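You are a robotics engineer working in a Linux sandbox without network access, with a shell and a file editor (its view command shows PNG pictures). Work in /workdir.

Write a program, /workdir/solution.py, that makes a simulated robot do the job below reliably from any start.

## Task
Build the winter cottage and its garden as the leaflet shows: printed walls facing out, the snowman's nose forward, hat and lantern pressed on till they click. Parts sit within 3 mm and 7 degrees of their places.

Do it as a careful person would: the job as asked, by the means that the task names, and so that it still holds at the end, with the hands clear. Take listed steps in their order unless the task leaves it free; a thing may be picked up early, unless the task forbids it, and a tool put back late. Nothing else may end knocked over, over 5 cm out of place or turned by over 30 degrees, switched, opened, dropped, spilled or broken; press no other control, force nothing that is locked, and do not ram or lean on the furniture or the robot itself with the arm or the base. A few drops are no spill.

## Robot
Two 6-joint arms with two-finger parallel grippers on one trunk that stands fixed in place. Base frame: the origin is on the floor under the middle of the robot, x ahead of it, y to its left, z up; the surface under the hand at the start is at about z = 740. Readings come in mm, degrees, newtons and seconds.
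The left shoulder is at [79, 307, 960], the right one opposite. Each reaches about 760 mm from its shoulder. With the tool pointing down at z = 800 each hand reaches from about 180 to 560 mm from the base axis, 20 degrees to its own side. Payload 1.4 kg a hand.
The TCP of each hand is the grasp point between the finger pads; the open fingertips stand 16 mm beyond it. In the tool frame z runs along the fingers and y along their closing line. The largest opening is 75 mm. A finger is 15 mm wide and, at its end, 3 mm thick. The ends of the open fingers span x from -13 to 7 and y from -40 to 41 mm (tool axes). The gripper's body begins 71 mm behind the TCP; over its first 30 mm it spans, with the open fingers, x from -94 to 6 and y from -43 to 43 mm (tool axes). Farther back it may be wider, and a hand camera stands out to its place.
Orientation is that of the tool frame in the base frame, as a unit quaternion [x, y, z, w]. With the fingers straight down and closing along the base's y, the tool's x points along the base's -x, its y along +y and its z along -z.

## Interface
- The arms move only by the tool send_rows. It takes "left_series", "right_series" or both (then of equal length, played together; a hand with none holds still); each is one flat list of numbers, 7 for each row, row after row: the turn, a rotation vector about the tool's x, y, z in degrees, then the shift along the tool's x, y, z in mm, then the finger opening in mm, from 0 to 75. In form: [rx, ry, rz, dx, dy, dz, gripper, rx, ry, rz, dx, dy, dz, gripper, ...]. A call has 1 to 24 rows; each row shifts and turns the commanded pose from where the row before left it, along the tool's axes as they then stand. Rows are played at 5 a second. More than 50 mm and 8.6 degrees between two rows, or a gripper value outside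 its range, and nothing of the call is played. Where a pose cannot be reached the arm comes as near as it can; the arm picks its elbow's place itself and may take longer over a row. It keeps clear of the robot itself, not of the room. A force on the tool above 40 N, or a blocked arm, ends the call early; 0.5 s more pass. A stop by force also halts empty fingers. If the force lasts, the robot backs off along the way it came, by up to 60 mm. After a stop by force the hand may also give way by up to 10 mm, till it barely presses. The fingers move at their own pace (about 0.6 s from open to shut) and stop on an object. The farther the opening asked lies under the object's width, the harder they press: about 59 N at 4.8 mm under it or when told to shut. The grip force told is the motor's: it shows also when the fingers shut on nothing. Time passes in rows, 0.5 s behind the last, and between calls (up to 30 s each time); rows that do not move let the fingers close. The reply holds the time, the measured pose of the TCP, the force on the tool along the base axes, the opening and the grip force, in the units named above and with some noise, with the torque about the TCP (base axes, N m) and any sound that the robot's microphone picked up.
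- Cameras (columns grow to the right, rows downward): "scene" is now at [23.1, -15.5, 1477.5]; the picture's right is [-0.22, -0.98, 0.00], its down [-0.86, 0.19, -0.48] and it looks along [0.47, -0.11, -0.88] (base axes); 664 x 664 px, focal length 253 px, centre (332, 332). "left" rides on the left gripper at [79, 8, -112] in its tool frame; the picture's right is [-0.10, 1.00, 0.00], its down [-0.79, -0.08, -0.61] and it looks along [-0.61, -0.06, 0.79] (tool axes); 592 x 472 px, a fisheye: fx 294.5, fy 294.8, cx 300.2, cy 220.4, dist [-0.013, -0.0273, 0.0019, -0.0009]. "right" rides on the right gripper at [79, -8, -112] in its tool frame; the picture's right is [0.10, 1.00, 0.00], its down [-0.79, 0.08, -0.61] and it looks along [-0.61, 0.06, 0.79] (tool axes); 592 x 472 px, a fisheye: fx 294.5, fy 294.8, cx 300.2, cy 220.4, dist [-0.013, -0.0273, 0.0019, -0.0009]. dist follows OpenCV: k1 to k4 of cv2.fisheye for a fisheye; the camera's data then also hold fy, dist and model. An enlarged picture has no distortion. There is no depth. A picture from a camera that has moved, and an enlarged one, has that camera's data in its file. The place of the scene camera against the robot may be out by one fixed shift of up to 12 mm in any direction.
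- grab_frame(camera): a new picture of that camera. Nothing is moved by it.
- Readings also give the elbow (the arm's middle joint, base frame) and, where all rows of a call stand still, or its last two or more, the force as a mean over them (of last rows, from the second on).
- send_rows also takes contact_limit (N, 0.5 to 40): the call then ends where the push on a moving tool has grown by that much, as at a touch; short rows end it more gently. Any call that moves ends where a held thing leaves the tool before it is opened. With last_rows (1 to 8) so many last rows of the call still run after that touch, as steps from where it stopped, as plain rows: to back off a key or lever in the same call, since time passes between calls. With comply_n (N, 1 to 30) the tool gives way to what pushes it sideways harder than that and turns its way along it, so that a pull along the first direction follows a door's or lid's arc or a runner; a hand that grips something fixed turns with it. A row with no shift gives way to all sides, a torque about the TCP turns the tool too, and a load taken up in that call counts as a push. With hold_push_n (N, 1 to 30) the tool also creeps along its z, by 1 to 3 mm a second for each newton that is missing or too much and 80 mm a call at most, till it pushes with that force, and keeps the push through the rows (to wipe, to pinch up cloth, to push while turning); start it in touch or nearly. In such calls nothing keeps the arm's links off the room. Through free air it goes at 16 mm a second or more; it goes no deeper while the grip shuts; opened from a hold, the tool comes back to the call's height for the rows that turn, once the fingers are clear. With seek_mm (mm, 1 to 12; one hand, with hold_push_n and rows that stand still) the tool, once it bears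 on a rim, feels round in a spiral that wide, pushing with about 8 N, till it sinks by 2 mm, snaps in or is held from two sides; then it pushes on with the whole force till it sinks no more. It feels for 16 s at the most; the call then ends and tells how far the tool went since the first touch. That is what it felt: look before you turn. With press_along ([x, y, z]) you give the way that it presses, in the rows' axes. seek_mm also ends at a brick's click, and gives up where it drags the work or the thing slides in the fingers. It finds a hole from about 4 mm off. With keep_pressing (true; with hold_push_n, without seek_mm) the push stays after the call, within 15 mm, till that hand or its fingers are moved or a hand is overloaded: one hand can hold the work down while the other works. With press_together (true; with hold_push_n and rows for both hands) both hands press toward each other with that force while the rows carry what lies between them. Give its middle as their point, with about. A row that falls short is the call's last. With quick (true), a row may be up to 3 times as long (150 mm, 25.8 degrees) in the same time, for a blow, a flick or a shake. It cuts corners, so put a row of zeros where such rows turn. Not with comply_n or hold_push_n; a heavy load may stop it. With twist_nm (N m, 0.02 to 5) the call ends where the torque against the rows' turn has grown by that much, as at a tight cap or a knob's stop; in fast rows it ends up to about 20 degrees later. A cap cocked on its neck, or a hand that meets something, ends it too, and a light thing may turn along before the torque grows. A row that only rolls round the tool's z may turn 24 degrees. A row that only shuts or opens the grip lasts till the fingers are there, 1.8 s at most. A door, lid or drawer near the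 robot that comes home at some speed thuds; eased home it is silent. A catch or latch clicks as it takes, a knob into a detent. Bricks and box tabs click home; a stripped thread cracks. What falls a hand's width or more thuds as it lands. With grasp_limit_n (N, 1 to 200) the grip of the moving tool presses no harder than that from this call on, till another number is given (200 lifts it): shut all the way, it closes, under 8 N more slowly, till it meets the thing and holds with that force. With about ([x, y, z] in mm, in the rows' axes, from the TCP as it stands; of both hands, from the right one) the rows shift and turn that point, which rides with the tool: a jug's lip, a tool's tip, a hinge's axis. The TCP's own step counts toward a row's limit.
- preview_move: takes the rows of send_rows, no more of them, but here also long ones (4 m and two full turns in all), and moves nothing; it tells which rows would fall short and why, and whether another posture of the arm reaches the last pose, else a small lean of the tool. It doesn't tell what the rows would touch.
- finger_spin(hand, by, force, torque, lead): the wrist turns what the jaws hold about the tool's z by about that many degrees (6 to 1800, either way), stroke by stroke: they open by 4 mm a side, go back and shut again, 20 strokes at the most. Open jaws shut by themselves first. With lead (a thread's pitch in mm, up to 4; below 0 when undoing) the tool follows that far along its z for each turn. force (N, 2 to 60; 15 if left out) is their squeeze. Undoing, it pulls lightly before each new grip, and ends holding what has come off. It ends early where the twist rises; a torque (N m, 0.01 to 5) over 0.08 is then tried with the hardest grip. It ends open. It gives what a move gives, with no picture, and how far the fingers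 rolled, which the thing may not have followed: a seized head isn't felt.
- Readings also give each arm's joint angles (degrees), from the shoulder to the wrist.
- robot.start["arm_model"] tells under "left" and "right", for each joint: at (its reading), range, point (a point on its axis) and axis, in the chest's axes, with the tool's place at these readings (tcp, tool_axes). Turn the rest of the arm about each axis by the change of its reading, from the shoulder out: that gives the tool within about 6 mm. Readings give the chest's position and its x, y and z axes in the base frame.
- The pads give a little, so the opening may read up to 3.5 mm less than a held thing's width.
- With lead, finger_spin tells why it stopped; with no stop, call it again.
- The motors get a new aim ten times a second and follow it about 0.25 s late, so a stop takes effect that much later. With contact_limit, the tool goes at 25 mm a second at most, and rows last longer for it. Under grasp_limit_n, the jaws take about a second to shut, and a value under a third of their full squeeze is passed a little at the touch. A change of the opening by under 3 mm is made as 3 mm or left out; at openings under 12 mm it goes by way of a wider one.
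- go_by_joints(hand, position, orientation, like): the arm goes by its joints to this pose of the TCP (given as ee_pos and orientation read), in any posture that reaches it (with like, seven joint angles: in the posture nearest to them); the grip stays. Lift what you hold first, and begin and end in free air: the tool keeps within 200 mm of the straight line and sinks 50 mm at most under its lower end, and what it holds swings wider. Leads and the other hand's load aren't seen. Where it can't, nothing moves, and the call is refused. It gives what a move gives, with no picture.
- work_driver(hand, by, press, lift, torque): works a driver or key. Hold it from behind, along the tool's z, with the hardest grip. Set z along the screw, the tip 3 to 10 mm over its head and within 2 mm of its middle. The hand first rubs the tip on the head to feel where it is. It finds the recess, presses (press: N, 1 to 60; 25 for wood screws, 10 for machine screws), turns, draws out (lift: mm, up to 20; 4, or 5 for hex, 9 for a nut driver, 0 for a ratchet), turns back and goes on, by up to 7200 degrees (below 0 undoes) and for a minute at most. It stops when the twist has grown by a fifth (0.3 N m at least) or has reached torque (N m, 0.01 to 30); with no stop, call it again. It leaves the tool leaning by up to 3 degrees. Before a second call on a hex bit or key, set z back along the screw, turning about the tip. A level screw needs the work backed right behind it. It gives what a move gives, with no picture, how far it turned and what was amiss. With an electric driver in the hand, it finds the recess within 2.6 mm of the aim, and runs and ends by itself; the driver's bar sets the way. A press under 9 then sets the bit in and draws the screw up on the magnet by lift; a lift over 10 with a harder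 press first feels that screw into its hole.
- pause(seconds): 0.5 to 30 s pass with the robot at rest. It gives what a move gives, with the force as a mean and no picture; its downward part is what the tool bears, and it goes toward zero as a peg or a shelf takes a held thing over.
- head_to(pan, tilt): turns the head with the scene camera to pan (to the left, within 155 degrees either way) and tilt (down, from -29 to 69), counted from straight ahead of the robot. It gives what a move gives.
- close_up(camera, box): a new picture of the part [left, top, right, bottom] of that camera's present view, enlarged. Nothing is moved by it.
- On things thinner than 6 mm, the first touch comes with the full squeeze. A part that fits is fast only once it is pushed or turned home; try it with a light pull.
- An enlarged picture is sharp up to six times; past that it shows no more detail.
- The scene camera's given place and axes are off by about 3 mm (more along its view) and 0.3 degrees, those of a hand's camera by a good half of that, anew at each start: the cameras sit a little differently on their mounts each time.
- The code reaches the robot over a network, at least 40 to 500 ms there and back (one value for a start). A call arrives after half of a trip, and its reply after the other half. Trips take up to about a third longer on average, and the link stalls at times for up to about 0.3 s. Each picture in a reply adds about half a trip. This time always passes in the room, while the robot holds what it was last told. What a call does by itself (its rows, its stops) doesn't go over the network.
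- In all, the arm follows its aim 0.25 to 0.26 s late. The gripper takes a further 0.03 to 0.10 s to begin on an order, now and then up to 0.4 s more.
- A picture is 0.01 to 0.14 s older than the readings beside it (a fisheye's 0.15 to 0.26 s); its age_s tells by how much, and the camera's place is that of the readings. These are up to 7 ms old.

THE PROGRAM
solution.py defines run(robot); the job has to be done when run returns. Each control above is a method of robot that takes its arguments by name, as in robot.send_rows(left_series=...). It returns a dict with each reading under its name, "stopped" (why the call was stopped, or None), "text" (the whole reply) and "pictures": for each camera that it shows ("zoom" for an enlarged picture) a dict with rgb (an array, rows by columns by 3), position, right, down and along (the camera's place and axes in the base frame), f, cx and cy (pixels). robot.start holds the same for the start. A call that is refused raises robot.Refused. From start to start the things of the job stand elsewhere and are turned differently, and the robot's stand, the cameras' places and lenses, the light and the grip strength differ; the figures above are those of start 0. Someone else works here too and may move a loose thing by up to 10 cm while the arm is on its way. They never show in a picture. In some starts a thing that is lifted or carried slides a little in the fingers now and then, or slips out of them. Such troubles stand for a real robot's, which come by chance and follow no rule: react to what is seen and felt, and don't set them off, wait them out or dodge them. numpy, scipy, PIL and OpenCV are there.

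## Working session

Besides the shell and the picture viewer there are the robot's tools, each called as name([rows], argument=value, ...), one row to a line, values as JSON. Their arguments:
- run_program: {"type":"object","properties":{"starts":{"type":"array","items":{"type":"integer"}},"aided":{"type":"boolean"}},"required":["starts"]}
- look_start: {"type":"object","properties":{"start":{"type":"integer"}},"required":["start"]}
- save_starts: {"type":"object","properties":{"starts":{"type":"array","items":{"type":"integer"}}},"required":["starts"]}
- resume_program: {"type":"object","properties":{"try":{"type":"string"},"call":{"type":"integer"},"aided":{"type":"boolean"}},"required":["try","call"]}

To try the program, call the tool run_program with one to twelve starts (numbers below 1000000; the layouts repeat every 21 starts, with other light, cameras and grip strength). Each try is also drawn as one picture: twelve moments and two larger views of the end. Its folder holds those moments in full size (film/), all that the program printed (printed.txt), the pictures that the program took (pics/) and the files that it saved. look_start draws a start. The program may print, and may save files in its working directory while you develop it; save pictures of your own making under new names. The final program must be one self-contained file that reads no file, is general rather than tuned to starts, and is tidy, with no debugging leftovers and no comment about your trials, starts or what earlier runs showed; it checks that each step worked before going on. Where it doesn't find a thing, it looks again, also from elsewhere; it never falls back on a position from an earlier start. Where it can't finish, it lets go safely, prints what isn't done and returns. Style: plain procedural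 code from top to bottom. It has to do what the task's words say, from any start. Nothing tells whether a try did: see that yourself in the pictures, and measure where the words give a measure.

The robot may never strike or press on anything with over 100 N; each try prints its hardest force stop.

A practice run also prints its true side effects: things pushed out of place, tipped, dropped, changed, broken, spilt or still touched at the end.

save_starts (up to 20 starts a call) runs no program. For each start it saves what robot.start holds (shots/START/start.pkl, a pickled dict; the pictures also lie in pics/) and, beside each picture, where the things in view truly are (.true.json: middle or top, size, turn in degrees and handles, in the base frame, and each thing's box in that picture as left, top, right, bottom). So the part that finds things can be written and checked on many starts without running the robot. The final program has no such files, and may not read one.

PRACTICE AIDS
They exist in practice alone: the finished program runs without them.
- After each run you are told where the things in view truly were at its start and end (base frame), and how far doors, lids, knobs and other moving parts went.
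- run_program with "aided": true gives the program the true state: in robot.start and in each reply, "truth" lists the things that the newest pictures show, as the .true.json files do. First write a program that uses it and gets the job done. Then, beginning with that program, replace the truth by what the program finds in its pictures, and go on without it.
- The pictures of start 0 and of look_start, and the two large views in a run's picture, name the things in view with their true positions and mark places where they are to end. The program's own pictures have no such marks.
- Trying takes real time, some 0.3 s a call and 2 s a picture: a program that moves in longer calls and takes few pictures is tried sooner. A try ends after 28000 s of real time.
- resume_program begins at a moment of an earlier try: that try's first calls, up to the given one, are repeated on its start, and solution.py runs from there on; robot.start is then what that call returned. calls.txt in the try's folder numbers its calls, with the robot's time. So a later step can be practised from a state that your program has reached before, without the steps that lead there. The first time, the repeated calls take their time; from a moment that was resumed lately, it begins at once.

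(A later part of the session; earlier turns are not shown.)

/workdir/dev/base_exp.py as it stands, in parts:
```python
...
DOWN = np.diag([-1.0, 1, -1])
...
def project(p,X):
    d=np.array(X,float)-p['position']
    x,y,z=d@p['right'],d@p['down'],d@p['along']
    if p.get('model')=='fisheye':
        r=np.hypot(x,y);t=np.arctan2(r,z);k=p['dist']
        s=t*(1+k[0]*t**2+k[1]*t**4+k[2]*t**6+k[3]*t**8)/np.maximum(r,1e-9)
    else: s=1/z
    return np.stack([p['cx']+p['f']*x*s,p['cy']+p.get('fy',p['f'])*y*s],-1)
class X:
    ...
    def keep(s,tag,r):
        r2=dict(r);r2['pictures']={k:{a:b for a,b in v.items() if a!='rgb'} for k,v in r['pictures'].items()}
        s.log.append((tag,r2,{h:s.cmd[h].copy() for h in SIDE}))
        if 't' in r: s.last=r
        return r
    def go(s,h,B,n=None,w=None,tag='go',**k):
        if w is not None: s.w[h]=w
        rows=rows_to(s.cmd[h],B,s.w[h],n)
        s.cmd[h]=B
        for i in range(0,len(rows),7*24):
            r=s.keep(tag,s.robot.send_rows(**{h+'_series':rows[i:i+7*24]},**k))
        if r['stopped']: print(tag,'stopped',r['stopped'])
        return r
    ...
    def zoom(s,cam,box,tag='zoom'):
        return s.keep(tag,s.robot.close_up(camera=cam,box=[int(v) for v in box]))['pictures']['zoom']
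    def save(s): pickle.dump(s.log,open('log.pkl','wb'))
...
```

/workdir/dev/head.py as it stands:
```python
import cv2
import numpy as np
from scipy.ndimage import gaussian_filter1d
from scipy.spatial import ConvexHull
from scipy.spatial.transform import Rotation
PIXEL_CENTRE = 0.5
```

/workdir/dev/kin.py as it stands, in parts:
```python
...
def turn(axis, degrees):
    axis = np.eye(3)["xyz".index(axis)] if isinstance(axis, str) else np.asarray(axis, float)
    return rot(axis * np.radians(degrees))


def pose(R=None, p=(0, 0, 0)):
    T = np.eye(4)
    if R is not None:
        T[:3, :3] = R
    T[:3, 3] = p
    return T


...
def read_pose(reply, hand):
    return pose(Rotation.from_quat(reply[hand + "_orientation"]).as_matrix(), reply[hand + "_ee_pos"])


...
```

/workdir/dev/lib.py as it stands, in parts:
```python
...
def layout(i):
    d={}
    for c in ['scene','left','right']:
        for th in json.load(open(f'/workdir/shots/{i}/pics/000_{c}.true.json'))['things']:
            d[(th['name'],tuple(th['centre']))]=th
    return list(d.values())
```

```bash
cd /workdir/dev; cat vis.py shapes.py lib.py base_exp.py sheet.py
```

```text
# ---------------------------------------------------------------- pictures

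def make_view(picture):
    """A picture with its camera: T holds the camera's right, down, along and place."""
    axes = np.array([picture["right"], picture["down"], picture["along"]], float).T
    rgb = np.asarray(picture["rgb"], np.float32)
    return {"T": pose(Rotation.from_matrix(axes).as_matrix(), picture["position"]), "rgb": rgb,
            "tone": np.log(cv2.GaussianBlur(rgb, (0, 0), 0.7) + 30), "f": picture["f"],
            "fy": picture.get("fy", picture["f"]), "cx": picture["cx"], "cy": picture["cy"],
            "dist": picture["dist"] if picture.get("model") == "fisheye" else None}


def project(view, points):
    x, y, z = np.moveaxis(apply(inv(view["T"]), points), -1, 0)
    if view["dist"] is None:
        scale = 1 / np.maximum(z, 1.0)
    else:
        r = np.maximum(np.hypot(x, y), 1e-9)
        t = np.minimum(np.arctan2(r, z), 1.5)
        k = view["dist"]
        scale = t * (1 + t * t * (k[0] + t * t * (k[1] + t * t * (k[2] + t * t * k[3])))) / r
    return np.stack([view["cx"] + view["f"] * x * scale, view["cy"] + view["fy"] * y * scale], -1) - PIXEL_CENTRE


def in_picture(view, uv, margin=3):
    height, width = view["rgb"].shape[:2]
    ok = (uv[..., 0] > margin) & (uv[..., 0] < width - 1 - margin) & (uv[..., 1] > margin)
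    ok &= uv[..., 1] < height - 1 - margin
    if view["dist"] is not None:
        ok &= np.hypot(uv[..., 0] - view["cx"], uv[..., 1] - view["cy"]) < 285
    return ok


def sample(image, uv):
    uv = np.asarray(uv, np.float32)
    return cv2.remap(image, uv[..., 0], uv[..., 1], cv2.INTER_LINEAR, borderMode=cv2.BORDER_REPLICATE)


def shifted(T, pivot, twist):
    """The pose T, shifted by twist[:3] and turned by twist[3:] about the pivot."""
    R = rot(twist[3:])
    return pose(R, pivot + twist[:3] - R @ pivot) @ T


def spread(shift, degrees, R=np.eye(3)):
    """Covariance of a pose that is unsure by these mm and degrees along the axes R."""
    cov = np.zeros((6, 6))
    cov[:3, :3] = R @ np.diag(np.broadcast_to(shift, 3) ** 2.0) @ R.T
    cov[3:, 3:] = R @ np.diag(np.radians(np.broadcast_to(degrees, 3)) ** 2) @ R.T
    return cov


def picture_edges(view, marks, pivot):
    """Where the edge points fall in the picture, their normals, and how they move with a twist about the pivot."""
    uv = project(view, marks[:, :3])
    flow = np.stack([project(view, marks[:, :3] + 0.1 * e) - uv for e in np.eye(3)], 2) * 10
    tangent = np.einsum("nij,nj->ni", flow, marks[:, 3:6])
    length = np.linalg.norm(tangent, axis=1)
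    scale = np.linalg.norm(flow, axis=(1, 2)) / np.sqrt(2)
    normal = np.stack([-tangent[:, 1], tangent[:, 0]], 1) / np.maximum(length, 1e-9)[:, None]
    side = np.sign(np.einsum("ni,nij,nj->n", normal, flow, marks[:, 6:]))
    normal[side < 0] *= -1
    motion = np.concatenate([flow, np.cross((marks[:, :3] - pivot)[:, None, :], flow)], 2)
    ok = in_picture(view, uv) & (length > 0.25 * scale)
    return {"uv": uv[ok], "normal": normal[ok], "signed": side[ok] != 0, "motion": motion[ok], "scale": scale[ok]}


def edge_maps(view, shrink):
    """Edge strength (0 to 1) across 8 directions, then of a rise in brightness along 16."""
    if shrink not in view:
        tone = cv2.resize(view["tone"], None, fx=1 / shrink, fy=1 / shrink, interpolation=cv2.INTER_AREA)
        gx, gy = (cv2.Sobel(tone, cv2.CV_32F, *d, scale=0.25) for d in ((1, 0), (0, 1)))
        xx, xy, yy, lx, ly = ((gx * gx).mean(2), (gx * gy).mean(2), (gy * gy).mean(2), gx.mean(2), gy.mean(2))
        maps = []
        for k in range(24):
            c, s = np.cos(k * np.pi / 8), np.sin(k * np.pi / 8)
            along = np.sqrt(np.abs(s * s * xx - 2 * c * s * xy + c * c * yy))
            if k < 8:
                e = np.maximum(np.sqrt(np.abs(c * c * xx + 2 * c * s * xy + s * s * yy)) - along, 0)
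                e = e * e / (e * e + 0.1 ** 2)
            else:
                e = np.maximum(-c * lx - s * ly - along, 0)
                e = e * e / (e * e + 0.25 ** 2)
            maps.append(cv2.GaussianBlur(e.astype(np.float32), (0, 0), 0.8))
        view[shrink] = np.array(maps)
    return view[shrink]


def coarse_search(views, edges, cov, rng):
    """The twist within the covariance that lays most edge points on edges of the pictures."""
    root = np.linalg.cholesky(cov + 1e-12 * np.eye(6))
    parts = []
    for view, e in zip(views, edges):
        if len(e["uv"]) < 5:
            continue
        keep = rng.permutation(len(e["uv"]))[:220]
        k = np.round(np.arctan2(e["normal"][keep, 1], e["normal"][keep, 0]) * 8 / np.pi).astype(int)
        motion = (e["motion"][keep] @ root).astype(np.float32)
        parts.append((view, e["uv"][keep].astype(np.float32), motion, np.where(e["signed"][keep], 8 + k % 16, k % 8),
                      np.sqrt((motion ** 2).sum((1, 2)).mean())))
    if not parts:
        return np.zeros(6)
    width, best = 1.0, np.zeros((1, 6))
    for count in (2500, 900, 600, 500, 400, 400):
        tries = best[rng.integers(len(best), size=count)] + width * rng.standard_normal((count, 6))
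        tries[:len(best)] = best
        score = -0.006 * (tries ** 2).sum(1)
        for view, uv, motion, channel, reach in parts:
            shrink = int(2 ** np.clip(np.round(np.log2(reach * width / 3.5 + 1e-6)), 0, 3))
            maps = edge_maps(view, shrink)
            at = (uv[:, :, None] + motion @ tries.T.astype(np.float32) + 0.5) / shrink
            u = np.clip(at[:, 0].astype(int), 0, maps.shape[2] - 1)
            v = np.clip(at[:, 1].astype(int), 0, maps.shape[1] - 1)
            score += maps[channel[:, None], v, u].sum(0) / sum(len(p[1]) for p in parts)
        best = tries[np.argsort(-score)[:max(4, count // 80)]]
        width *= 0.5 if width < 1 else 0.4
    return root @ best[0]


def nearest_edges(view, e, reach):
    """For each edge point, the distance along its normal to the best edge within reach, and that edge's strength."""
    steps = np.arange(-np.ceil(reach) - 1.5, np.ceil(reach) + 1.6, 0.5)
    along = e["normal"][:, ::-1] * [1, -1]
    line = e["uv"][:, None] + steps[None, :, None] * e["normal"][:, None]
    profile = sum(sample(view["rgb"], line + t * along[:, None]) for t in (-1, 0, 1)) / 3
    profile = gaussian_filter1d(profile, 1.2, axis=1, mode="nearest")
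    rise = (profile[:, 2:] - profile[:, :-2]) / (profile.mean(1, keepdims=True) + 30)
    strength = np.where(e["signed"][:, None], np.maximum(rise.mean(2), 0), np.sqrt((rise ** 2).mean(2)))
    steps = steps[1:-1]
    peak = (strength[:, 1:-1] >= strength[:, :-2]) & (strength[:, 1:-1] > strength[:, 2:])
    worth = peak * strength[:, 1:-1] / (strength[:, 1:-1] + 0.06) * np.exp(-0.5 * (steps[1:-1] / (0.8 * reach)) ** 2)
    k = worth.argmax(1) + 1
    a, b, c = (strength[np.arange(len(k)), k + d] for d in (-1, 0, 1))
    offset = steps[k] + 0.25 * (a - c) / np.minimum(a - 2 * b + c, -1e-9)
    return np.clip(offset, -reach - 1, reach + 1), np.where(worth.max(1) > 0, b, 0)


def fit(views, find_marks, T, pivot, cov, search=True):
    """Fits edges to pictures, starting at pose T with the covariance cov about the pivot.

    find_marks(view, T) gives the visible edge points. Returns the pose, its covariance and the share of points on edges.
    """
    pivot = np.asarray(pivot, float)
    twist = np.zeros(6)
    if search:
        edges = [picture_edges(view, find_marks(view, T), pivot) for view in views]
        twist = coarse_search(views, edges, cov, np.random.default_rng(0))
    prior = np.linalg.inv(cov + 1e-12 * np.eye(6))
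    for reach in (4, 3, 2.5, 2, 2):
        now = shifted(T, pivot, twist)
        rows, offsets, weights, units = [np.zeros((0, 6))], [[]], [[]], [[]]
        for view in views:
            e = picture_edges(view, find_marks(view, now), pivot + twist[:3])
            if len(e["uv"]) < 5:
                continue
            unit = max(1.0, 0.22 * np.median(e["scale"]))
            offset, strength = nearest_edges(view, e, reach * unit)
            rows.append(np.einsum("ni,nij->nj", e["normal"], e["motion"]) / unit)
            offsets.append(offset / unit)
            weights.append(strength ** 2 / (strength ** 2 + np.where(e["signed"], 0.05, 0.02) ** 2))
            units.append(np.full(len(offset), min(1.0, 150 / len(offset))))
        rows, offsets, weights, units = np.vstack(rows), np.hstack(offsets), np.hstack(weights), np.hstack(units)
        step = np.zeros(6)
        for _ in range(4):
            left = offsets - rows @ step
            w = units * weights / (1 + (left / (0.25 * reach)) ** 2) ** 2
            info = rows.T @ (w[:, None] * rows) + prior
            step = np.linalg.solve(info, rows.T @ (w * offsets) - prior @ twist)
        twist = twist + step
    share = float(np.mean(weights * (np.abs(offsets - rows @ step) < 1.0))) if len(rows) else 0.0
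    return {"T": shifted(T, pivot, twist), "cov": np.linalg.inv(info), "share": share, "count": len(rows),
            "twist": twist, "surprise": float(np.sqrt(twist @ prior @ twist))}


SLOTS = [(0, 0.5, 0), (0, 69.5, 0), (-38.5, 35, 90), (38.5, 35, 90), (-68, -76, 0), (68, -76, 0), (-117, -34, 90), (117, -34, 90)]
HOLES = [(-94, 56), (94, 56), (-78, -16), (-38, -38), (70, -34)]


def base_shape():
    marks = [loop_marks(rectangle(0, 0, 260, 180, 0), 6, 1), circle_marks(18.7, 0, (0, 35), 3, -1)]
    for x, y, angle in SLOTS:
        marks.append(loop_marks(rectangle(x, y, *((41, 3.6) if angle == 0 else (3.6, 41)), 0), 3, -1))
    marks += [circle_marks(9.5, 0, hole, 2.5, -1) for hole in HOLES]
    marks += [loop_marks(rectangle(x, -76, 13, 13, 0), 2.5, -1) for x in (-23, 23)]
    return shape([(box(-130, 130, -90, 90, -18, 0), "snow")], marks, step=7)


def finger_corners(sign, opening):
    rows = [(16, -3, 3), (-4, -22, 6), (-30, -46, 13)]
    tip = [(x, sign * (opening / 2 + y), z) for z, back, thick in rows for x in (back, 7) for y in (0, thick)]
    root = [(x, sign * (opening / 2 + y), z) for z, back, thick in [(-30, -46, 13), (-52, -94, 23), (-70, -94, 23)] for x in (back, 7) for y in (0, thick)]
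    return np.array(tip, float), np.array(root, float)


def hand_shape(hand, opening):
    pieces = [c for sign in (-1, 1) for c in finger_corners(sign, opening)]
    y = 8 * SIDE[hand]
    pieces += [box(-94, 6, -43, 43, -88, -66), np.vstack([ring(30, z, 8, (-44, 0)) for z in (-145, -88)]),
               box(-20, 72, y - 8, y + 8, -128, -117)]
    return {"solids": [solid(c) for c in pieces]}
import json,glob,pickle,os
_d='/workdir/dev/'
for _f in ['head','kin','geo','vis','shapes']:
    exec(compile(open(_d+_f+'.py').read(),_d+_f+'.py','exec'))
np.set_printoptions(precision=2,suppress=True,linewidth=170)
def load(fn):
    p=json.load(open(fn.replace('.png','.json')))
    p['rgb']=cv2.imread(fn)[...,::-1].copy()
    return p
def draw(view,marks,S=2,col=(0,255,0),im=None):
    if im is None: im=cv2.resize(view['rgb'].astype(np.uint8)[...,::-1],None,fx=S,fy=S,interpolation=cv2.INTER_CUBIC)
    uv=(project(view,marks[:,:3])+0.5)*S-0.5
    for u,v in uv:
        if 0<=u<im.shape[1]-1 and 0<=v<im.shape[0]-1: im[int(v+.5),int(u+.5)]=col
    return im
def runpics(run):
    """pair log entries with their picture files"""
    L=pickle.load(open(run+'/log.pkl','rb'))
    fs=[f for f in sorted(glob.glob(run+'/pics/*.png')) if not os.path.basename(f).startswith('000')]
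    out=[];k=0;last=None
    for tag,r,c in L:
        if 'right_ee_pos' in r: last=r
        for cam in r['pictures']:
            while True:
                p=load(fs[k]);k+=1
                if np.allclose(p['position'],r['pictures'][cam]['position']) and fs[k-1].endswith(cam+'.png'): break
            out.append((tag,cam,p,last,c,fs[k-1]))
    return out
def rectify(v,O,ax,up,x0,x1,z0,z1,S,grid=10,gamma=0.7):
    a=np.arange(x0,x1,1/S);z=np.arange(z1,z0,-1/S);A,Z=np.meshgrid(a,z)
    X=np.array(O,float)+A[...,None]*np.array(ax,float)+Z[...,None]*np.array(up,float)
    im=sample(v['rgb'],project(v,X));im=(255*(im/255)**gamma).astype(np.uint8)[...,::-1].copy()
    for t in range(-200,200,grid):
        y=int((z1-t)*S);x=int((t-x0)*S)
        cv2.putText(im,str(t),(0,y),0,0.3,(0,255,255));cv2.putText(im,str(t),(x,im.shape[0]-2),0,0.3,(0,255,255))
        for u in range(-200,200,grid): cv2.circle(im,(int((u-x0)*S),y),1,(0,255,0),-1)
    return im
def hcat(ims):
    H=max(i.shape[0] for i in ims)
    return np.hstack([np.pad(i,((0,H-i.shape[0]),(0,0),(0,0))) for i in ims])
def vcat(ims):
    W=max(i.shape[1] for i in ims)
    return np.vstack([np.pad(i,((0,0),(0,W-i.shape[1]),(0,0))) for i in ims])
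def layout(i):
    d={}
    for c in ['scene','left','right']:
        for th in json.load(open(f'/workdir/shots/{i}/pics/000_{c}.true.json'))['things']:
            d[(th['name'],tuple(th['centre']))]=th
    return list(d.values())
import pickle, time
DOWN = np.diag([-1.0, 1, -1])
def rows_to(A, B, w, n=None):
    d = inv(A) @ B
    rv = rotvec(d[:3, :3])
    if n is None:
        n = int(max(1, np.ceil(np.linalg.norm(d[:3, 3]) / 45), np.ceil(np.degrees(np.linalg.norm(rv)) / 8)))
    out = []; P = A
    for k in range(1, n + 1):
        Q = A @ pose(rot(rv * k / n), d[:3, 3] * k / n)
        s = inv(P) @ Q
        out += [float(v) for v in np.degrees(rotvec(s[:3, :3]))] + [float(v) for v in s[:3, 3]] + [w]
        P = Q
    return out
def proj(p,X):
    d=np.array(X,float)-p['position']
    return np.array([p['cx']+p['f']*(d@p['right'])/(d@p['along']),p['cy']+p['f']*(d@p['down'])/(d@p['along'])])
def project(p,X):
    d=np.array(X,float)-p['position']
    x,y,z=d@p['right'],d@p['down'],d@p['along']
    if p.get('model')=='fisheye':
        r=np.hypot(x,y);t=np.arctan2(r,z);k=p['dist']
        s=t*(1+k[0]*t**2+k[1]*t**4+k[2]*t**6+k[3]*t**8)/np.maximum(r,1e-9)
    else: s=1/z
    return np.stack([p['cx']+p['f']*x*s,p['cy']+p.get('fy',p['f'])*y*s],-1)
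class X:
    def __init__(s,robot):
        s.robot=robot;s.cmd={h:read_pose(robot.start,h) for h in SIDE};s.w={h:75 for h in SIDE};s.log=[];s.last=robot.start
    def keep(s,tag,r):
        r2=dict(r);r2['pictures']={k:{a:b for a,b in v.items() if a!='rgb'} for k,v in r['pictures'].items()}
        s.log.append((tag,r2,{h:s.cmd[h].copy() for h in SIDE}))
        if 't' in r: s.last=r
        return r
    def go(s,h,B,n=None,w=None,tag='go',**k):
        if w is not None: s.w[h]=w
        rows=rows_to(s.cmd[h],B,s.w[h],n)
        s.cmd[h]=B
        for i in range(0,len(rows),7*24):
            r=s.keep(tag,s.robot.send_rows(**{h+'_series':rows[i:i+7*24]},**k))
        if r['stopped']: print(tag,'stopped',r['stopped'])
        return r
    def frame(s,cam,tag='frame'):
        return s.keep(tag,s.robot.grab_frame(camera=cam))['pictures'][cam]
    def zoom(s,cam,box,tag='zoom'):
        return s.keep(tag,s.robot.close_up(camera=cam,box=[int(v) for v in box]))['pictures']['zoom']
    def save(s): pickle.dump(s.log,open('log.pkl','wb'))
def tool_at(h,P,tilt,roll=0,daz=0,off=(0,0,0)):
    az=np.degrees(np.arctan2(P[1]-300*SIDE[h],P[0]-60))+daz
    R=turn('z',az)@turn('y',-tilt)@DOWN@turn('z',roll)
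    return pose(R,np.array(P,float)-R@np.array(off,float))
import sys,glob,cv2,numpy as np
def sheet(files,out,cols=4,size=400):
    ims=[]
    for f in files:
        im=cv2.imread(f) if isinstance(f,str) else f
        h,w=im.shape[:2];s=size/max(h,w)
        im=cv2.resize(im,None,fx=s,fy=s,interpolation=cv2.INTER_AREA if s<1 else cv2.INTER_CUBIC)
        c=np.zeros((size,size,3),np.uint8);c[:im.shape[0],:im.shape[1]]=im[:size,:size]
        if isinstance(f,str): cv2.putText(c,f.split('/')[-1][:-4],(3,14),0,0.45,(0,255,0),1)
        ims.append(c)
    while len(ims)%cols: ims.append(np.zeros_like(ims[0]))
    cv2.imwrite(out,np.vstack([np.hstack(ims[i:i+cols]) for i in range(0,len(ims),cols)]))
if __name__=='__main__':
    sheet(sys.argv[3:],'/workdir/pics/a.png',int(sys.argv[1]),int(sys.argv[2]))
```

View /workdir/start0/pics/000_scene.png

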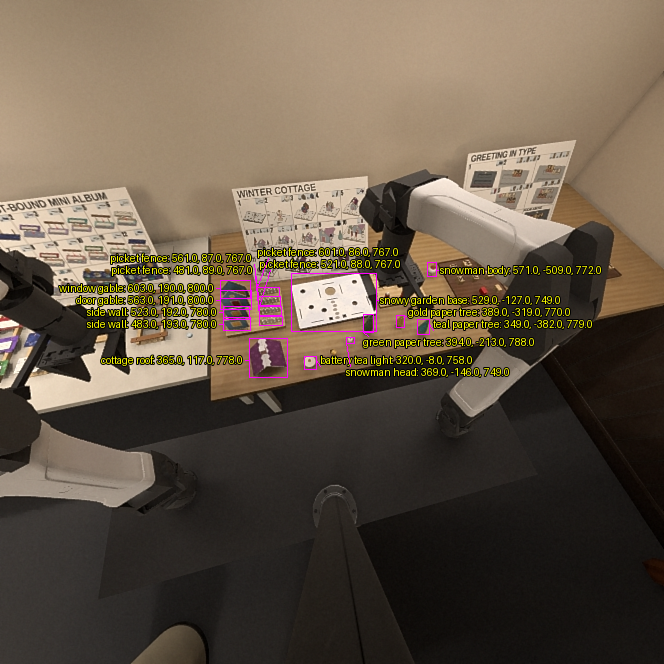

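```bash
cd /workdir; ls pics runs/005_start1 runs/005_start1/pics runs/004_start1/pics; cat /tmp/reach.py; python3 -c "
exec(open('dev/lib.py').read())
for th in layout(0): print(th)
"
```

```text
pics:
a.png
base1.png
base12.png
base13.png
base5.png
ov1.png
ov2.png

runs/004_start1/pics:
000_left.json
000_left.png
000_right.json
000_right.png
000_scene.json
000_scene.png
003_scene.json
003_scene.png
004_zoom.json
004_zoom.png
005_zoom.json
005_zoom.png
006_zoom.json
006_zoom.png
007_zoom.json
007_zoom.png
008_zoom.json
008_zoom.png
009_zoom.json
009_zoom.png

runs/005_start1:
calls.txt
film
film.png
log.pkl
pics
printed.txt
solution.py

runs/005_start1/pics:
000_left.json
000_left.png
000_right.json
000_right.png
000_scene.json
000_scene.png
004_right.json
004_right.png
005_zoom.json
005_zoom.png
010_right.json
010_right.png
011_zoom.json
011_zoom.png
016_right.json
016_right.png
017_zoom.json
017_zoom.png
022_right.json
022_right.png
023_zoom.json
023_zoom.png
028_right.json
028_right.png
029_zoom.json
029_zoom.png
033_right.json
033_right.png
034_zoom.json
034_zoom.png
039_right.json
039_right.png
040_zoom.json
040_zoom.png
045_right.json
045_right.png
046_zoom.json
046_zoom.png
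051_right.json
051_right.png
052_zoom.json
052_zoom.png
058_left.json
058_left.png
059_zoom.json
059_zoom.png
064_left.json
064_left.png
065_zoom.json
065_zoom.png
import sys,time;sys.path.insert(0,'/workdir/dev')
from lib import *
DOWN=np.diag([-1.,1,-1])
def ok(h,T):
    q=inverse(h,T)
    return q is not None and np.all(q>JOINT_RANGE[:,0]+3) and np.all(q<JOINT_RANGE[:,1]-3) and q[2]>25
taus=np.arange(-65,66,5)
def feas(h,T,zg,oop=0):
    return np.array([[all(ok(h,pose(None,(0,0,l))@T@pose(turn('x',oop)@turn('y',t)@turn('z',s)@DOWN,(0,0,zg))) for l in(0,16)) for t in taus] for s in(0,180)])
def mt(m): return '%2d'%np.abs(taus[m.any(0)]).min() if m.any() else '--'
for i in range(20):
    L=layout(i);b=[t for t in L if 'base' in t['name']][0]
    TB=pose(turn('z',b['yaw']),b['centre'][:2]+[758])
    g=lambda n:sorted([pose(turn('z',t['yaw']),t['centre'][:2]+[756]) for t in L if t['name']==n],key=lambda T:T[0,3])
    jobs=[('win',g('window gable')[0],(0,69.5,180),85),('door',g('door gable')[0],(0,.5,0),85),('L',g('side wall')[1],(-38.5,35,-90),50),('R',g('side wall')[0],(38.5,35,90),50),
      ('f3',g('picket fence')[3],(-117,-34,90),26),('f2',g('picket fence')[2],(-68,-76,0),26),('f1',g('picket fence')[1],(68,-76,0),26),('f0',g('picket fence')[0],(117,-34,90),26)]
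    s=''
    for n,T,(x,y,a),zg in jobs:
        P=TB@pose(turn('z',a),(x,y,0))
        pk={h:feas(h,T,zg) for h in SIDE};pl={h:feas(h,P,zg) for h in SIDE}
        if n[0]=='f':
            for h in SIDE: pl[h]|=feas(h,P@pose(turn('z',180)),zg)
        s+=' %s %s,%s>%s,%s=%s|'%(n,mt(pk['left']),mt(pk['right']),mt(pl['left']),mt(pl['right']),mt((pk['left']&pl['left'])|(pk['right']&pl['right'])))
    print('%2d'%i,s)
{'name': 'snowy garden base', 'centre': [529.0, -127.0, 749.0], 'size': [260.0, 180.0, 18.0], 'yaw': -89.0, 'tilt': 0, 'foot_top_z': [740.0, 758.0], 'box': [263, 159, 447, 270]}
{'name': 'door gable', 'centre': [563.0, 191.0, 800.0], 'size': [80.0, 3.0, 108.0], 'yaw': -91.0, 'tilt': 0, 'foot_top_z': [746.0, 854.0], 'box': [478, 253, 522, 303]}
{'name': 'window gable', 'centre': [603.0, 190.0, 800.0], 'size': [80.0, 3.0, 108.0], 'yaw': -91.0, 'tilt': 0, 'foot_top_z': [746.0, 854.0], 'box': [468, 266, 512, 316]}
{'name': 'side wall', 'centre': [483.0, 193.0, 780.0], 'size': [65.0, 3.0, 66.0], 'yaw': -91.0, 'tilt': 0, 'foot_top_z': [746.0, 813.0], 'box': [506, 224, 541, 255]}
{'name': 'side wall', 'centre': [523.0, 192.0, 780.0], 'size': [65.0, 3.0, 66.0], 'yaw': -91.0, 'tilt': 0, 'foot_top_z': [746.0, 813.0], 'box': [495, 239, 530, 271]}
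{'name': 'picket fence', 'centre': [481.0, 89.0, 767.0], 'size': [68.0, 3.0, 40.0], 'yaw': -91.0, 'tilt': 0, 'foot_top_z': [746.0, 787.0], 'box': [463, 216, 500, 236]}
{'name': 'picket fence', 'centre': [521.0, 88.0, 767.0], 'size': [68.0, 3.0, 40.0], 'yaw': -91.0, 'tilt': 0, 'foot_top_z': [746.0, 787.0], 'box': [453, 233, 488, 255]}
{'name': 'picket fence', 'centre': [561.0, 87.0, 767.0], 'size': [68.0, 3.0, 40.0], 'yaw': -91.0, 'tilt': 0, 'foot_top_z': [746.0, 787.0], 'box': [442, 250, 477, 270]}
{'name': 'picket fence', 'centre': [601.0, 86.0, 767.0], 'size': [68.0, 3.0, 40.0], 'yaw': -91.0, 'tilt': 0, 'foot_top_z': [746.0, 787.0], 'box': [446, 266, 467, 284]}
{'name': 'cottage roof', 'centre': [365.0, 117.0, 778.0], 'size': [102.0, 92.0, 75.0], 'yaw': 95.0, 'tilt': 0, 'foot_top_z': [740.0, 815.0], 'box': [479, 124, 551, 205]}
{'name': 'battery tea light', 'centre': [320.0, -8.0, 758.0], 'size': [36.0, 36.0, 36.0], 'yaw': -101.0, 'tilt': 0, 'foot_top_z': [740.0, 776.0], 'box': [452, 97, 486, 131]}
{'name': 'green paper tree', 'centre': [394.0, -213.0, 788.0], 'size': [32.0, 32.0, 97.0], 'yaw': -12.0, 'tilt': 0, 'foot_top_z': [740.0, 837.0], 'box': [292, 123, 322, 168]}
{'name': 'teal paper tree', 'centre': [349.0, -382.0, 779.0], 'size': [28.0, 28.0, 79.0], 'yaw': 179.0, 'tilt': 0, 'foot_top_z': [740.0, 819.0], 'box': [151, 79, 188, 111]}
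{'name': 'gold paper tree', 'centre': [389.0, -319.0, 770.0], 'size': [24.0, 24.0, 61.0], 'yaw': 101.0, 'tilt': 0, 'foot_top_z': [740.0, 801.0], 'box': [209, 112, 233, 140]}
{'name': 'snowman body', 'centre': [571.0, -509.0, 772.0], 'size': [29.0, 29.0, 64.0], 'yaw': -165.0, 'tilt': 0, 'foot_top_z': [740.0, 803.0], 'box': [112, 207, 132, 236]}
{'name': 'snowman head', 'centre': [369.0, -146.0, 749.0], 'size': [22.0, 28.0, 17.0], 'yaw': 153.0, 'tilt': 0, 'foot_top_z': [740.0, 757.0], 'box': [353, 113, 372, 131]}
```

```bash
cd /workdir; python3 dev/sheet.py 3 600 runs/004_start1/pics/00[4-9]_zoom.png; cp pics/a.png pics/b.png; python3 dev/sheet.py 4 440 runs/005_start1/pics/*_zoom.png; cat dev/e3.py
```

```text
def run(robot):
    x=X(robot)
    h='right'
    def view(h,P,tilt,off,hw,tag,daz=0):
        T=tool_at(h,P,tilt,0,daz,off)
        U=T.copy();U[2,3]=max(T[2,3],900)
        V=x.cmd[h].copy();V[2,3]=max(V[2,3],900)
        x.go(h,V);x.go(h,U);x.go(h,T)
        p=x.frame(h,tag)
        c=project(p,P)
        z=x.zoom(h,[max(0,c[0]-hw*1.25),max(0,c[1]-hw),c[0]+hw*1.25,c[1]+hw],tag)
        print(tag,inverse(h,T).round(0),c,z['f'],z['cx'],z['cy'],z['along'],p['along'],z['rgb'].shape)
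    view(h,(357,-258,747),30,(40,0,50),45,'lantern')
    view(h,(352,-195,775),35,(30,0,70),90,'lamp')
    view(h,(367,-106,750),30,(40,0,50),45,'head')
    view(h,(346,5,755),35,(40,0,50),70,'tea')
    view(h,(655,-264,772),40,(30,0,70),80,'body')
    view(h,(633,-190,748),30,(30,0,60),45,'hat')
    view(h,(663,-372,780),40,(30,0,80),90,'teal')
    view(h,(444,-515,770),35,(30,0,70),80,'gold')
    view(h,(475,-340,775),35,(30,0,70),100,'posts')
    x.go(h,pose(turn('z',-55)@DOWN,(200,-500,1000)))
    h='left'
    view(h,(381,185,778),30,(30,0,90),150,'roof')
    view(h,(489,84,770),35,(30,0,70),110,'fence',20)
    x.save()
```

View /workdir/pics/b.png

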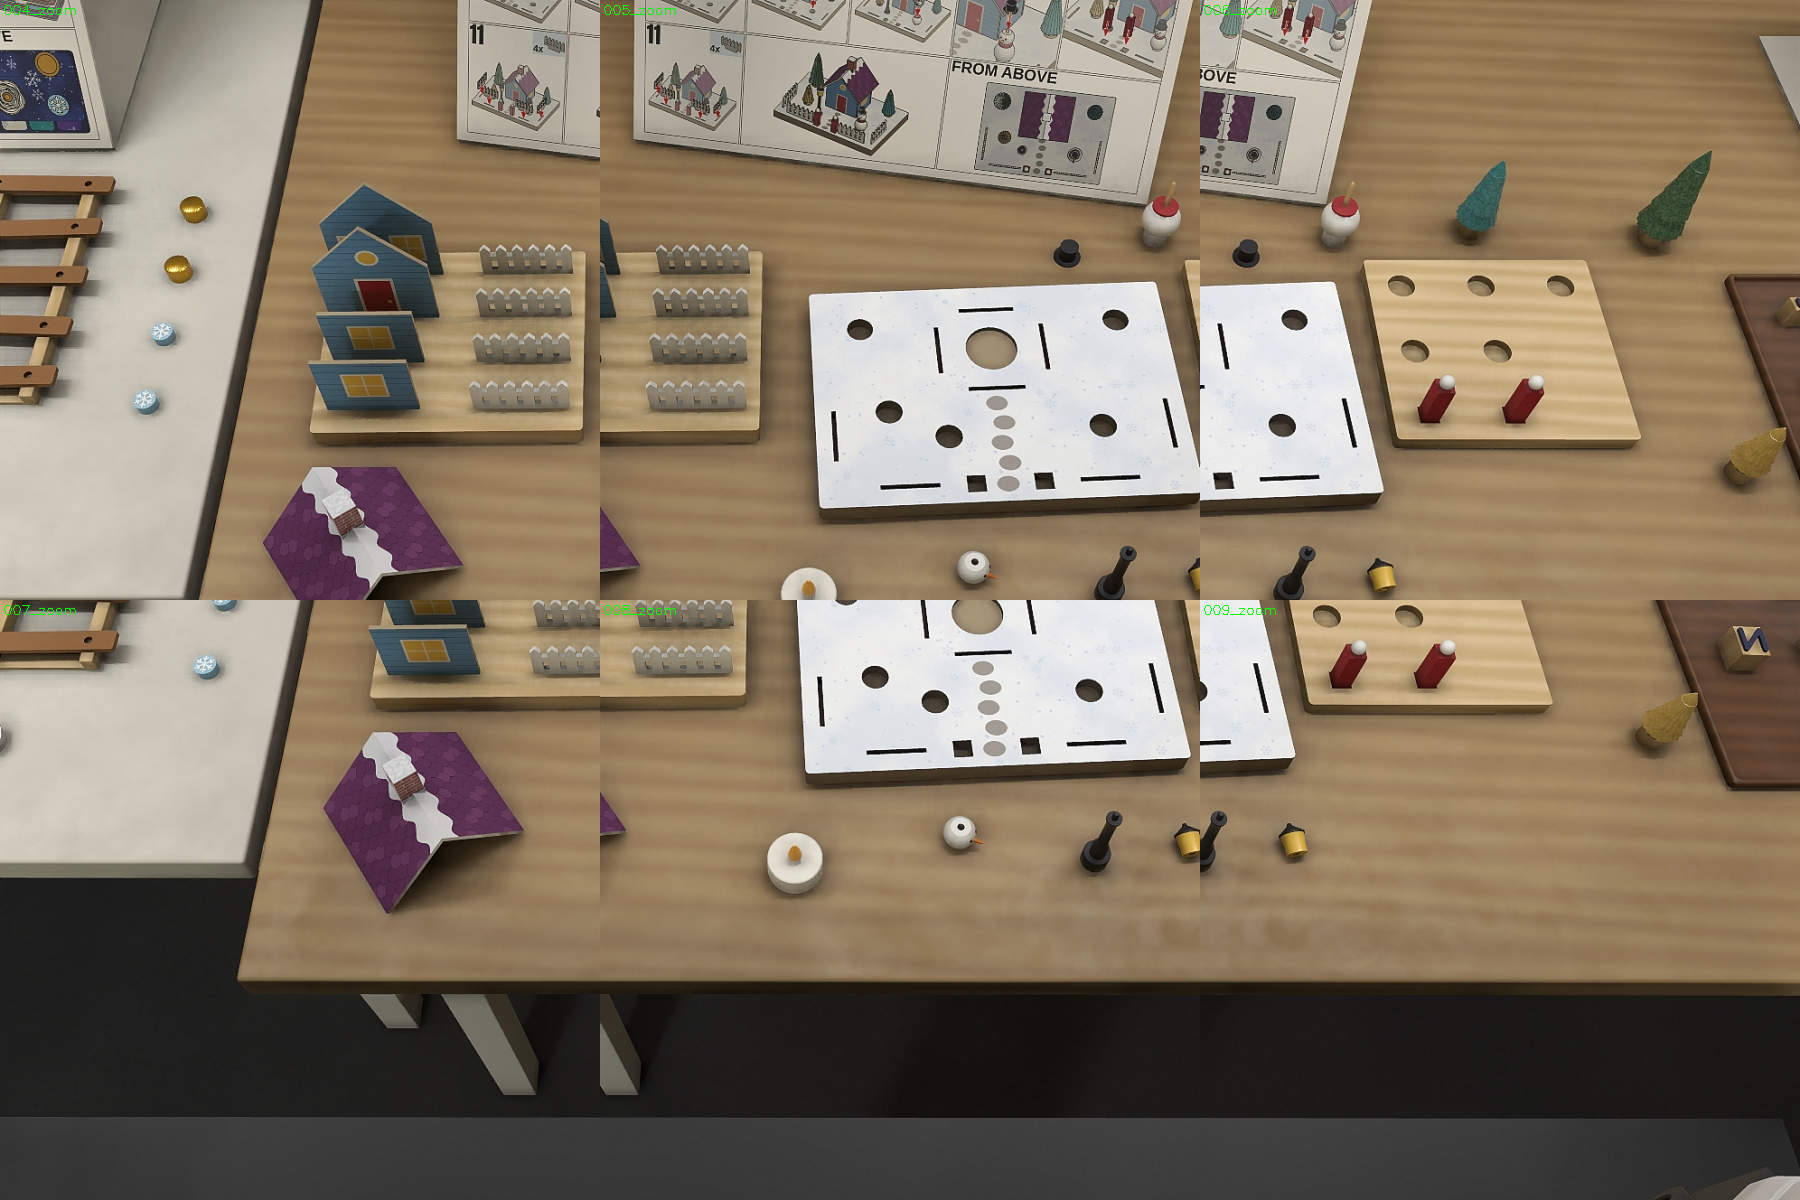

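View /workdir/pics/a.png

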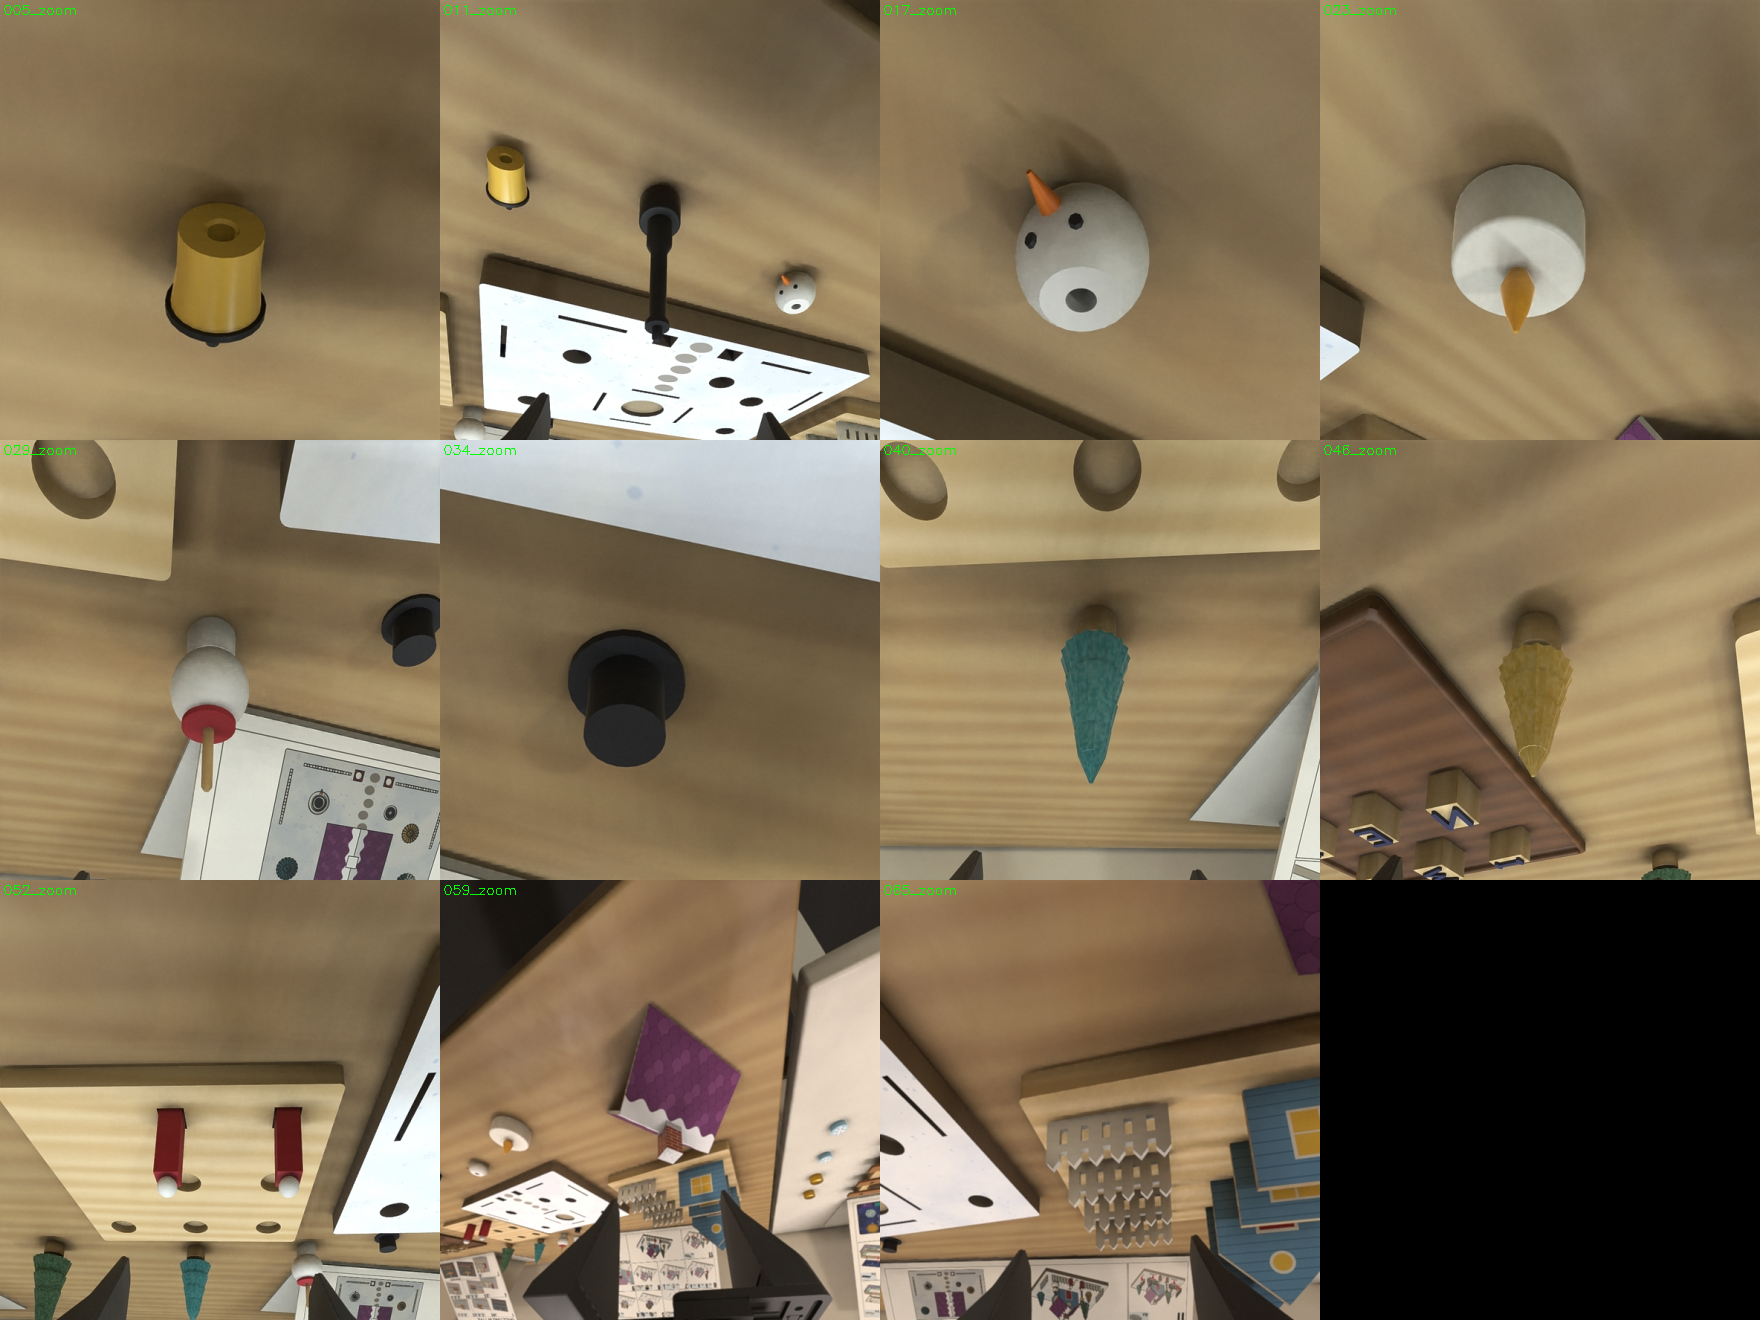

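```bash
cd /workdir; cat > dev/e6.py <<'EOF'
def run(robot):
    x=X(robot)
    def show(tag,r,h):
        T=read_pose(r,h)
        print(tag,'t',r['t'],'pos',T[:3,3],'cmd-read',(x.cmd[h][:3,3]-T[:3,3]).round(1),'F',r[h+'_contact_force'],'w',r[h+'_width'],r[h+'_grip_force'],r['stopped'])
    def zz(P,hw=45):
        c=project(robot.start['pictures']['scene'],P)
        x.zoom('scene',[c[0]-hw,c[1]-hw,c[0]+hw,c[1]+hw])
    try:
        h='left'
        zz((540,140,760))
        R=turn('z',-10)@turn('y',-25)@DOWN
        x.go(h,pose(R,(500,262,900)),w=0)
        r=x.go(h,pose(R,(500,262,775)));show('hover',r,h)
        for z in (765,755,745,735):
            r=x.go(h,pose(R,(500,262,z)),n=2);show('press%d'%z,r,h)
        r=x.go(h,pose(R,(500,262,765)),n=2);show('up',r,h)
        for y in (250,240,230,220,210):
            r=x.go(h,pose(R,(500,y,765)),n=2);show('push%d'%y,r,h)
        r=x.go(h,pose(R,(500,262,765)),n=3);show('back',r,h)
        r=x.go(h,pose(R,(500,262,790)),n=3);show('up',r,h)
        r=x.go(h,pose(R,(500,262,730)),n=12,contact_limit=8);show('contact',r,h);print(r['text'])
        r=x.keep('p',robot.pause(seconds=1));show('pause',r,h)
        B=x.cmd[h].copy();B[2,3]+=60
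        r=x.go(h,B,n=4);show('up60',r,h)
        B=pose(R,(500,262,860));x.cmd[h]=B
        r=x.keep('j',robot.go_by_joints(hand=h,position=list(B[:3,3]),orientation=list(Rotation.from_matrix(R).as_quat())));show('joints',r,h);print(r['text'])
        B=pose(R,(500,262,880));r=x.go(h,B);show('up20',r,h)
        B=pose(R,(500,262,860));r=x.go(h,B);show('down20',r,h)
        x.go(h,pose(turn('z',20)@DOWN,(300,450,1000)))
        zz((540,140,760))
        h='right'
        R=turn('z',10)@turn('y',-25)@DOWN
        x.go(h,pose(R,(415,-60,900)),w=0)
        r=x.go(h,pose(R,(415,-60,765)));show('hover',r,h)
        for X_ in (425,435,445,455):
            r=x.go(h,pose(R,(X_,-60,765)),n=2);show('push%d'%X_,r,h)
        r=x.go(h,pose(R,(415,-60,765)),n=2)
        x.go(h,pose(R,(415,-60,900)))
        x.go(h,pose(turn('z',-55)@DOWN,(200,-500,1000)))
        zz((530,-130,760),60)
    finally: x.save()
EOF
cat dev/head.py dev/kin.py dev/base_exp.py dev/e6.py > solution.py
```

```text
(no output)
```

run_program(starts=[0])

```text
start 0: the program ran to its end; ended at 40 s after 33 calls; force stops 0; side effects: none; picture: runs/009_start0/film.png
truly, at the start (base frame, mm): snowy garden base middle [529.0, -127.0, 749.0], turned -89.0 degrees; door gable middle [563.0, 191.0, 800.0], turned -91.0 degrees; window gable middle [603.0, 190.0, 800.0], turned -91.0 degrees; side wall middle [483.0, 193.0, 780.0], turned -91.0 degrees; side wall middle [523.0, 192.0, 780.0], turned -91.0 degrees; picket fence middle [481.0, 89.0, 767.0], turned -91.0 degrees; picket fence middle [521.0, 88.0, 767.0], turned -91.0 degrees; picket fence middle [561.0, 87.0, 767.0], turned -91.0 degrees; picket fence middle [601.0, 86.0, 767.0], turned -91.0 degrees; cottage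 roof middle [365.0, 117.0, 778.0], turned 95.0 degrees; battery tea light middle [320.0, -8.0, 758.0], turned -101.0 degrees; green paper tree middle [394.0, -213.0, 788.0], turned -12.0 degrees; teal paper tree middle [349.0, -382.0, 779.0], turned 179.0 degrees; gold paper tree middle [389.0, -319.0, 770.0], turned 101.0 degrees; snowman body middle [571.0, -509.0, 772.0], turned -165.0 degrees; snowman head middle [369.0, -146.0, 749.0], turned 153.0 degrees
truly, at the end (base frame, mm): snowy garden base middle [529.0, -127.0, 749.0], turned -90.0 degrees; door gable middle [562.0, 175.0, 800.0], turned -89.0 degrees; window gable middle [601.0, 176.0, 800.0], turned -89.0 degrees; side wall middle [482.0, 172.0, 780.0], turned -89.0 degrees; side wall middle [522.0, 173.0, 780.0], turned -89.0 degrees; picket fence middle [484.0, 70.0, 767.0], turned -89.0 degrees; picket fence middle [524.0, 71.0, 767.0], turned -89.0 degrees; picket fence middle [564.0, 72.0, 767.0], turned -89.0 degrees; picket fence middle [604.0, 73.0, 767.0], turned -89.0 degrees; cottage roof middle [365.0, 117.0, 778.0], turned 95.0 degrees; battery tea light middle [320.0, -8.0, 758.0], turned -101.0 degrees; green paper tree middle [394.0, -213.0, 788.0], turned -12.0 degrees; teal paper tree middle [349.0, -382.0, 779.0], turned 179.0 degrees; gold paper tree middle [389.0, -319.0, 770.0], turned 101.0 degrees; snowman body middle [571.0, -509.0, 772.0], turned -165.0 degrees; snowman head middle [369.0, -146.0, 749.0], turned 153.0 degrees

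left_width: 0.0
left_grip_force: 44.3
left_joint angles: [4.8, 39.7, 0.0, 104.3, 10.4, 88.3, -4.5]
left_elbow: [247.9, 284.0, 1162.8]
right_ee_pos: [330.8, -219.6, 983.7]
right_orientation: [0.001, 1.0, -0.003, 0.005]
right_contact_force: [0.0, 0.0, 0.0]
right_torque: [0.0, -0.05, 0.01]
right_width: 74.9
right_grip_force: 0.2
right_joint angles: [14.6, 11.0, 0.0, 91.4, 77.0, 90.5, 14.7]
right_elbow: [127.9, -281.9, 1218.9]
left joints allow a turn about the tool's z of: [110.0, -120.0]
chest position: [0.1, -0.1, 959.9]
chest axes: [[1.0, 0.0, 0.0], [0.0, 1.0, 0.0], [0.0, 0.0, 1.0]]
head pan, tilt: [-12.7, 61.4]
stopped in row 10 (left hand): the force on the tool changed by as much as was asked; the commanded pose now lies on the row's line, as far along as the tool got
pause t 20.6 pos [503.9 261.2 764.4] cmd-read [ -3.9   0.8 -34.4] F [-0.3, 0.5, 0.5] w 0.0 44.0 None
up60 t 22.1 pos [498.  261.7 811.7] cmd-read [  2.    0.3 -21.7] F [4.7, -0.8, -3.6] w 0.0 44.2 None
joints t 23.0 pos [497.1 262.5 851.1] cmd-read [ 2.9 -0.5  8.9] F [-2.0, -0.7, -4.3] w 0.0 44.0 None
t: 23.0
left_ee_pos: [497.1, 262.5, 851.1]
left_orientation: [0.083, 0.975, -0.015, 0.206]
left_contact_force: [-2.0, -0.7, -4.3]
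left_torque: [0.0, -0.1, 0.04]
left_width: 0.0
left_grip_force: 44.0
left_joint angles: [4.7, 29.6, 0.0, 97.7, 28.8, 88.2, -4.7]
left_elbow: [209.8, 287.9, 1190.0]
right_ee_pos: [330.8, -219.5, 983.7]
right_orientation: [0.0, 1.0, -0.003, 0.005]
right_contact_force: [0.9, 0.4, 0.0]
right_torque: [0.0, 0.05, -0.02]
right_width: 74.9
right_grip_force: 0.0
right_joint angles: [14.6, 11.0, 0.0, 91.4, 77.0, 90.5, 14.7]
right_elbow: [127.9, -281.9, 1218.9]
chest position: [0.1, -0.1, 959.9]
chest axes: [[1.0, 0.0, 0.0], [0.0, 1.0, 0.0], [0.0, 0.0, 1.0]]
head pan, tilt: [-12.7, 61.4]
up20 t 23.9 pos [496.6 261.8 869.8] cmd-read [ 3.4  0.2 10.2] F [-1.4, 0.3, -4.5] w 0.0 43.9 None
down20 t 24.7 pos [503.2 262.5 866.9] cmd-read [-3.2 -0.5 -6.9] F [6.1, 0.2, 1.9] w 0.0 44.5 None
hover t 29.9 pos [418.2 -57.4 773. ] cmd-read [-3.2 -2.6 -8. ] F [-0.2, -1.4, 2.3] w 0.0 45.4 None
push425 t 31.0 pos [423.2 -59.1 768.2] cmd-read [ 1.8 -0.9 -3.2] F [-4.8, -2.5, 0.7] w 0.0 45.0 None
push435 t 32.0 pos [429.3 -58.8 769.3] cmd-read [ 5.7 -1.2 -4.3] F [-7.2, -3.0, 2.6] w 0.0 45.7 None
push445 t 33.1 pos [430.4 -58.9 769.9] cmd-read [14.6 -1.1 -4.9] F [-8.9, -3.0, 4.5] w 0.0 44.8 None
push455 t 34.1 pos [431.2 -59.2 770.4] cmd-read [23.8 -0.8 -5.4] F [-11.4, -2.9, 6.1] w 0.0 45.3 None
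```

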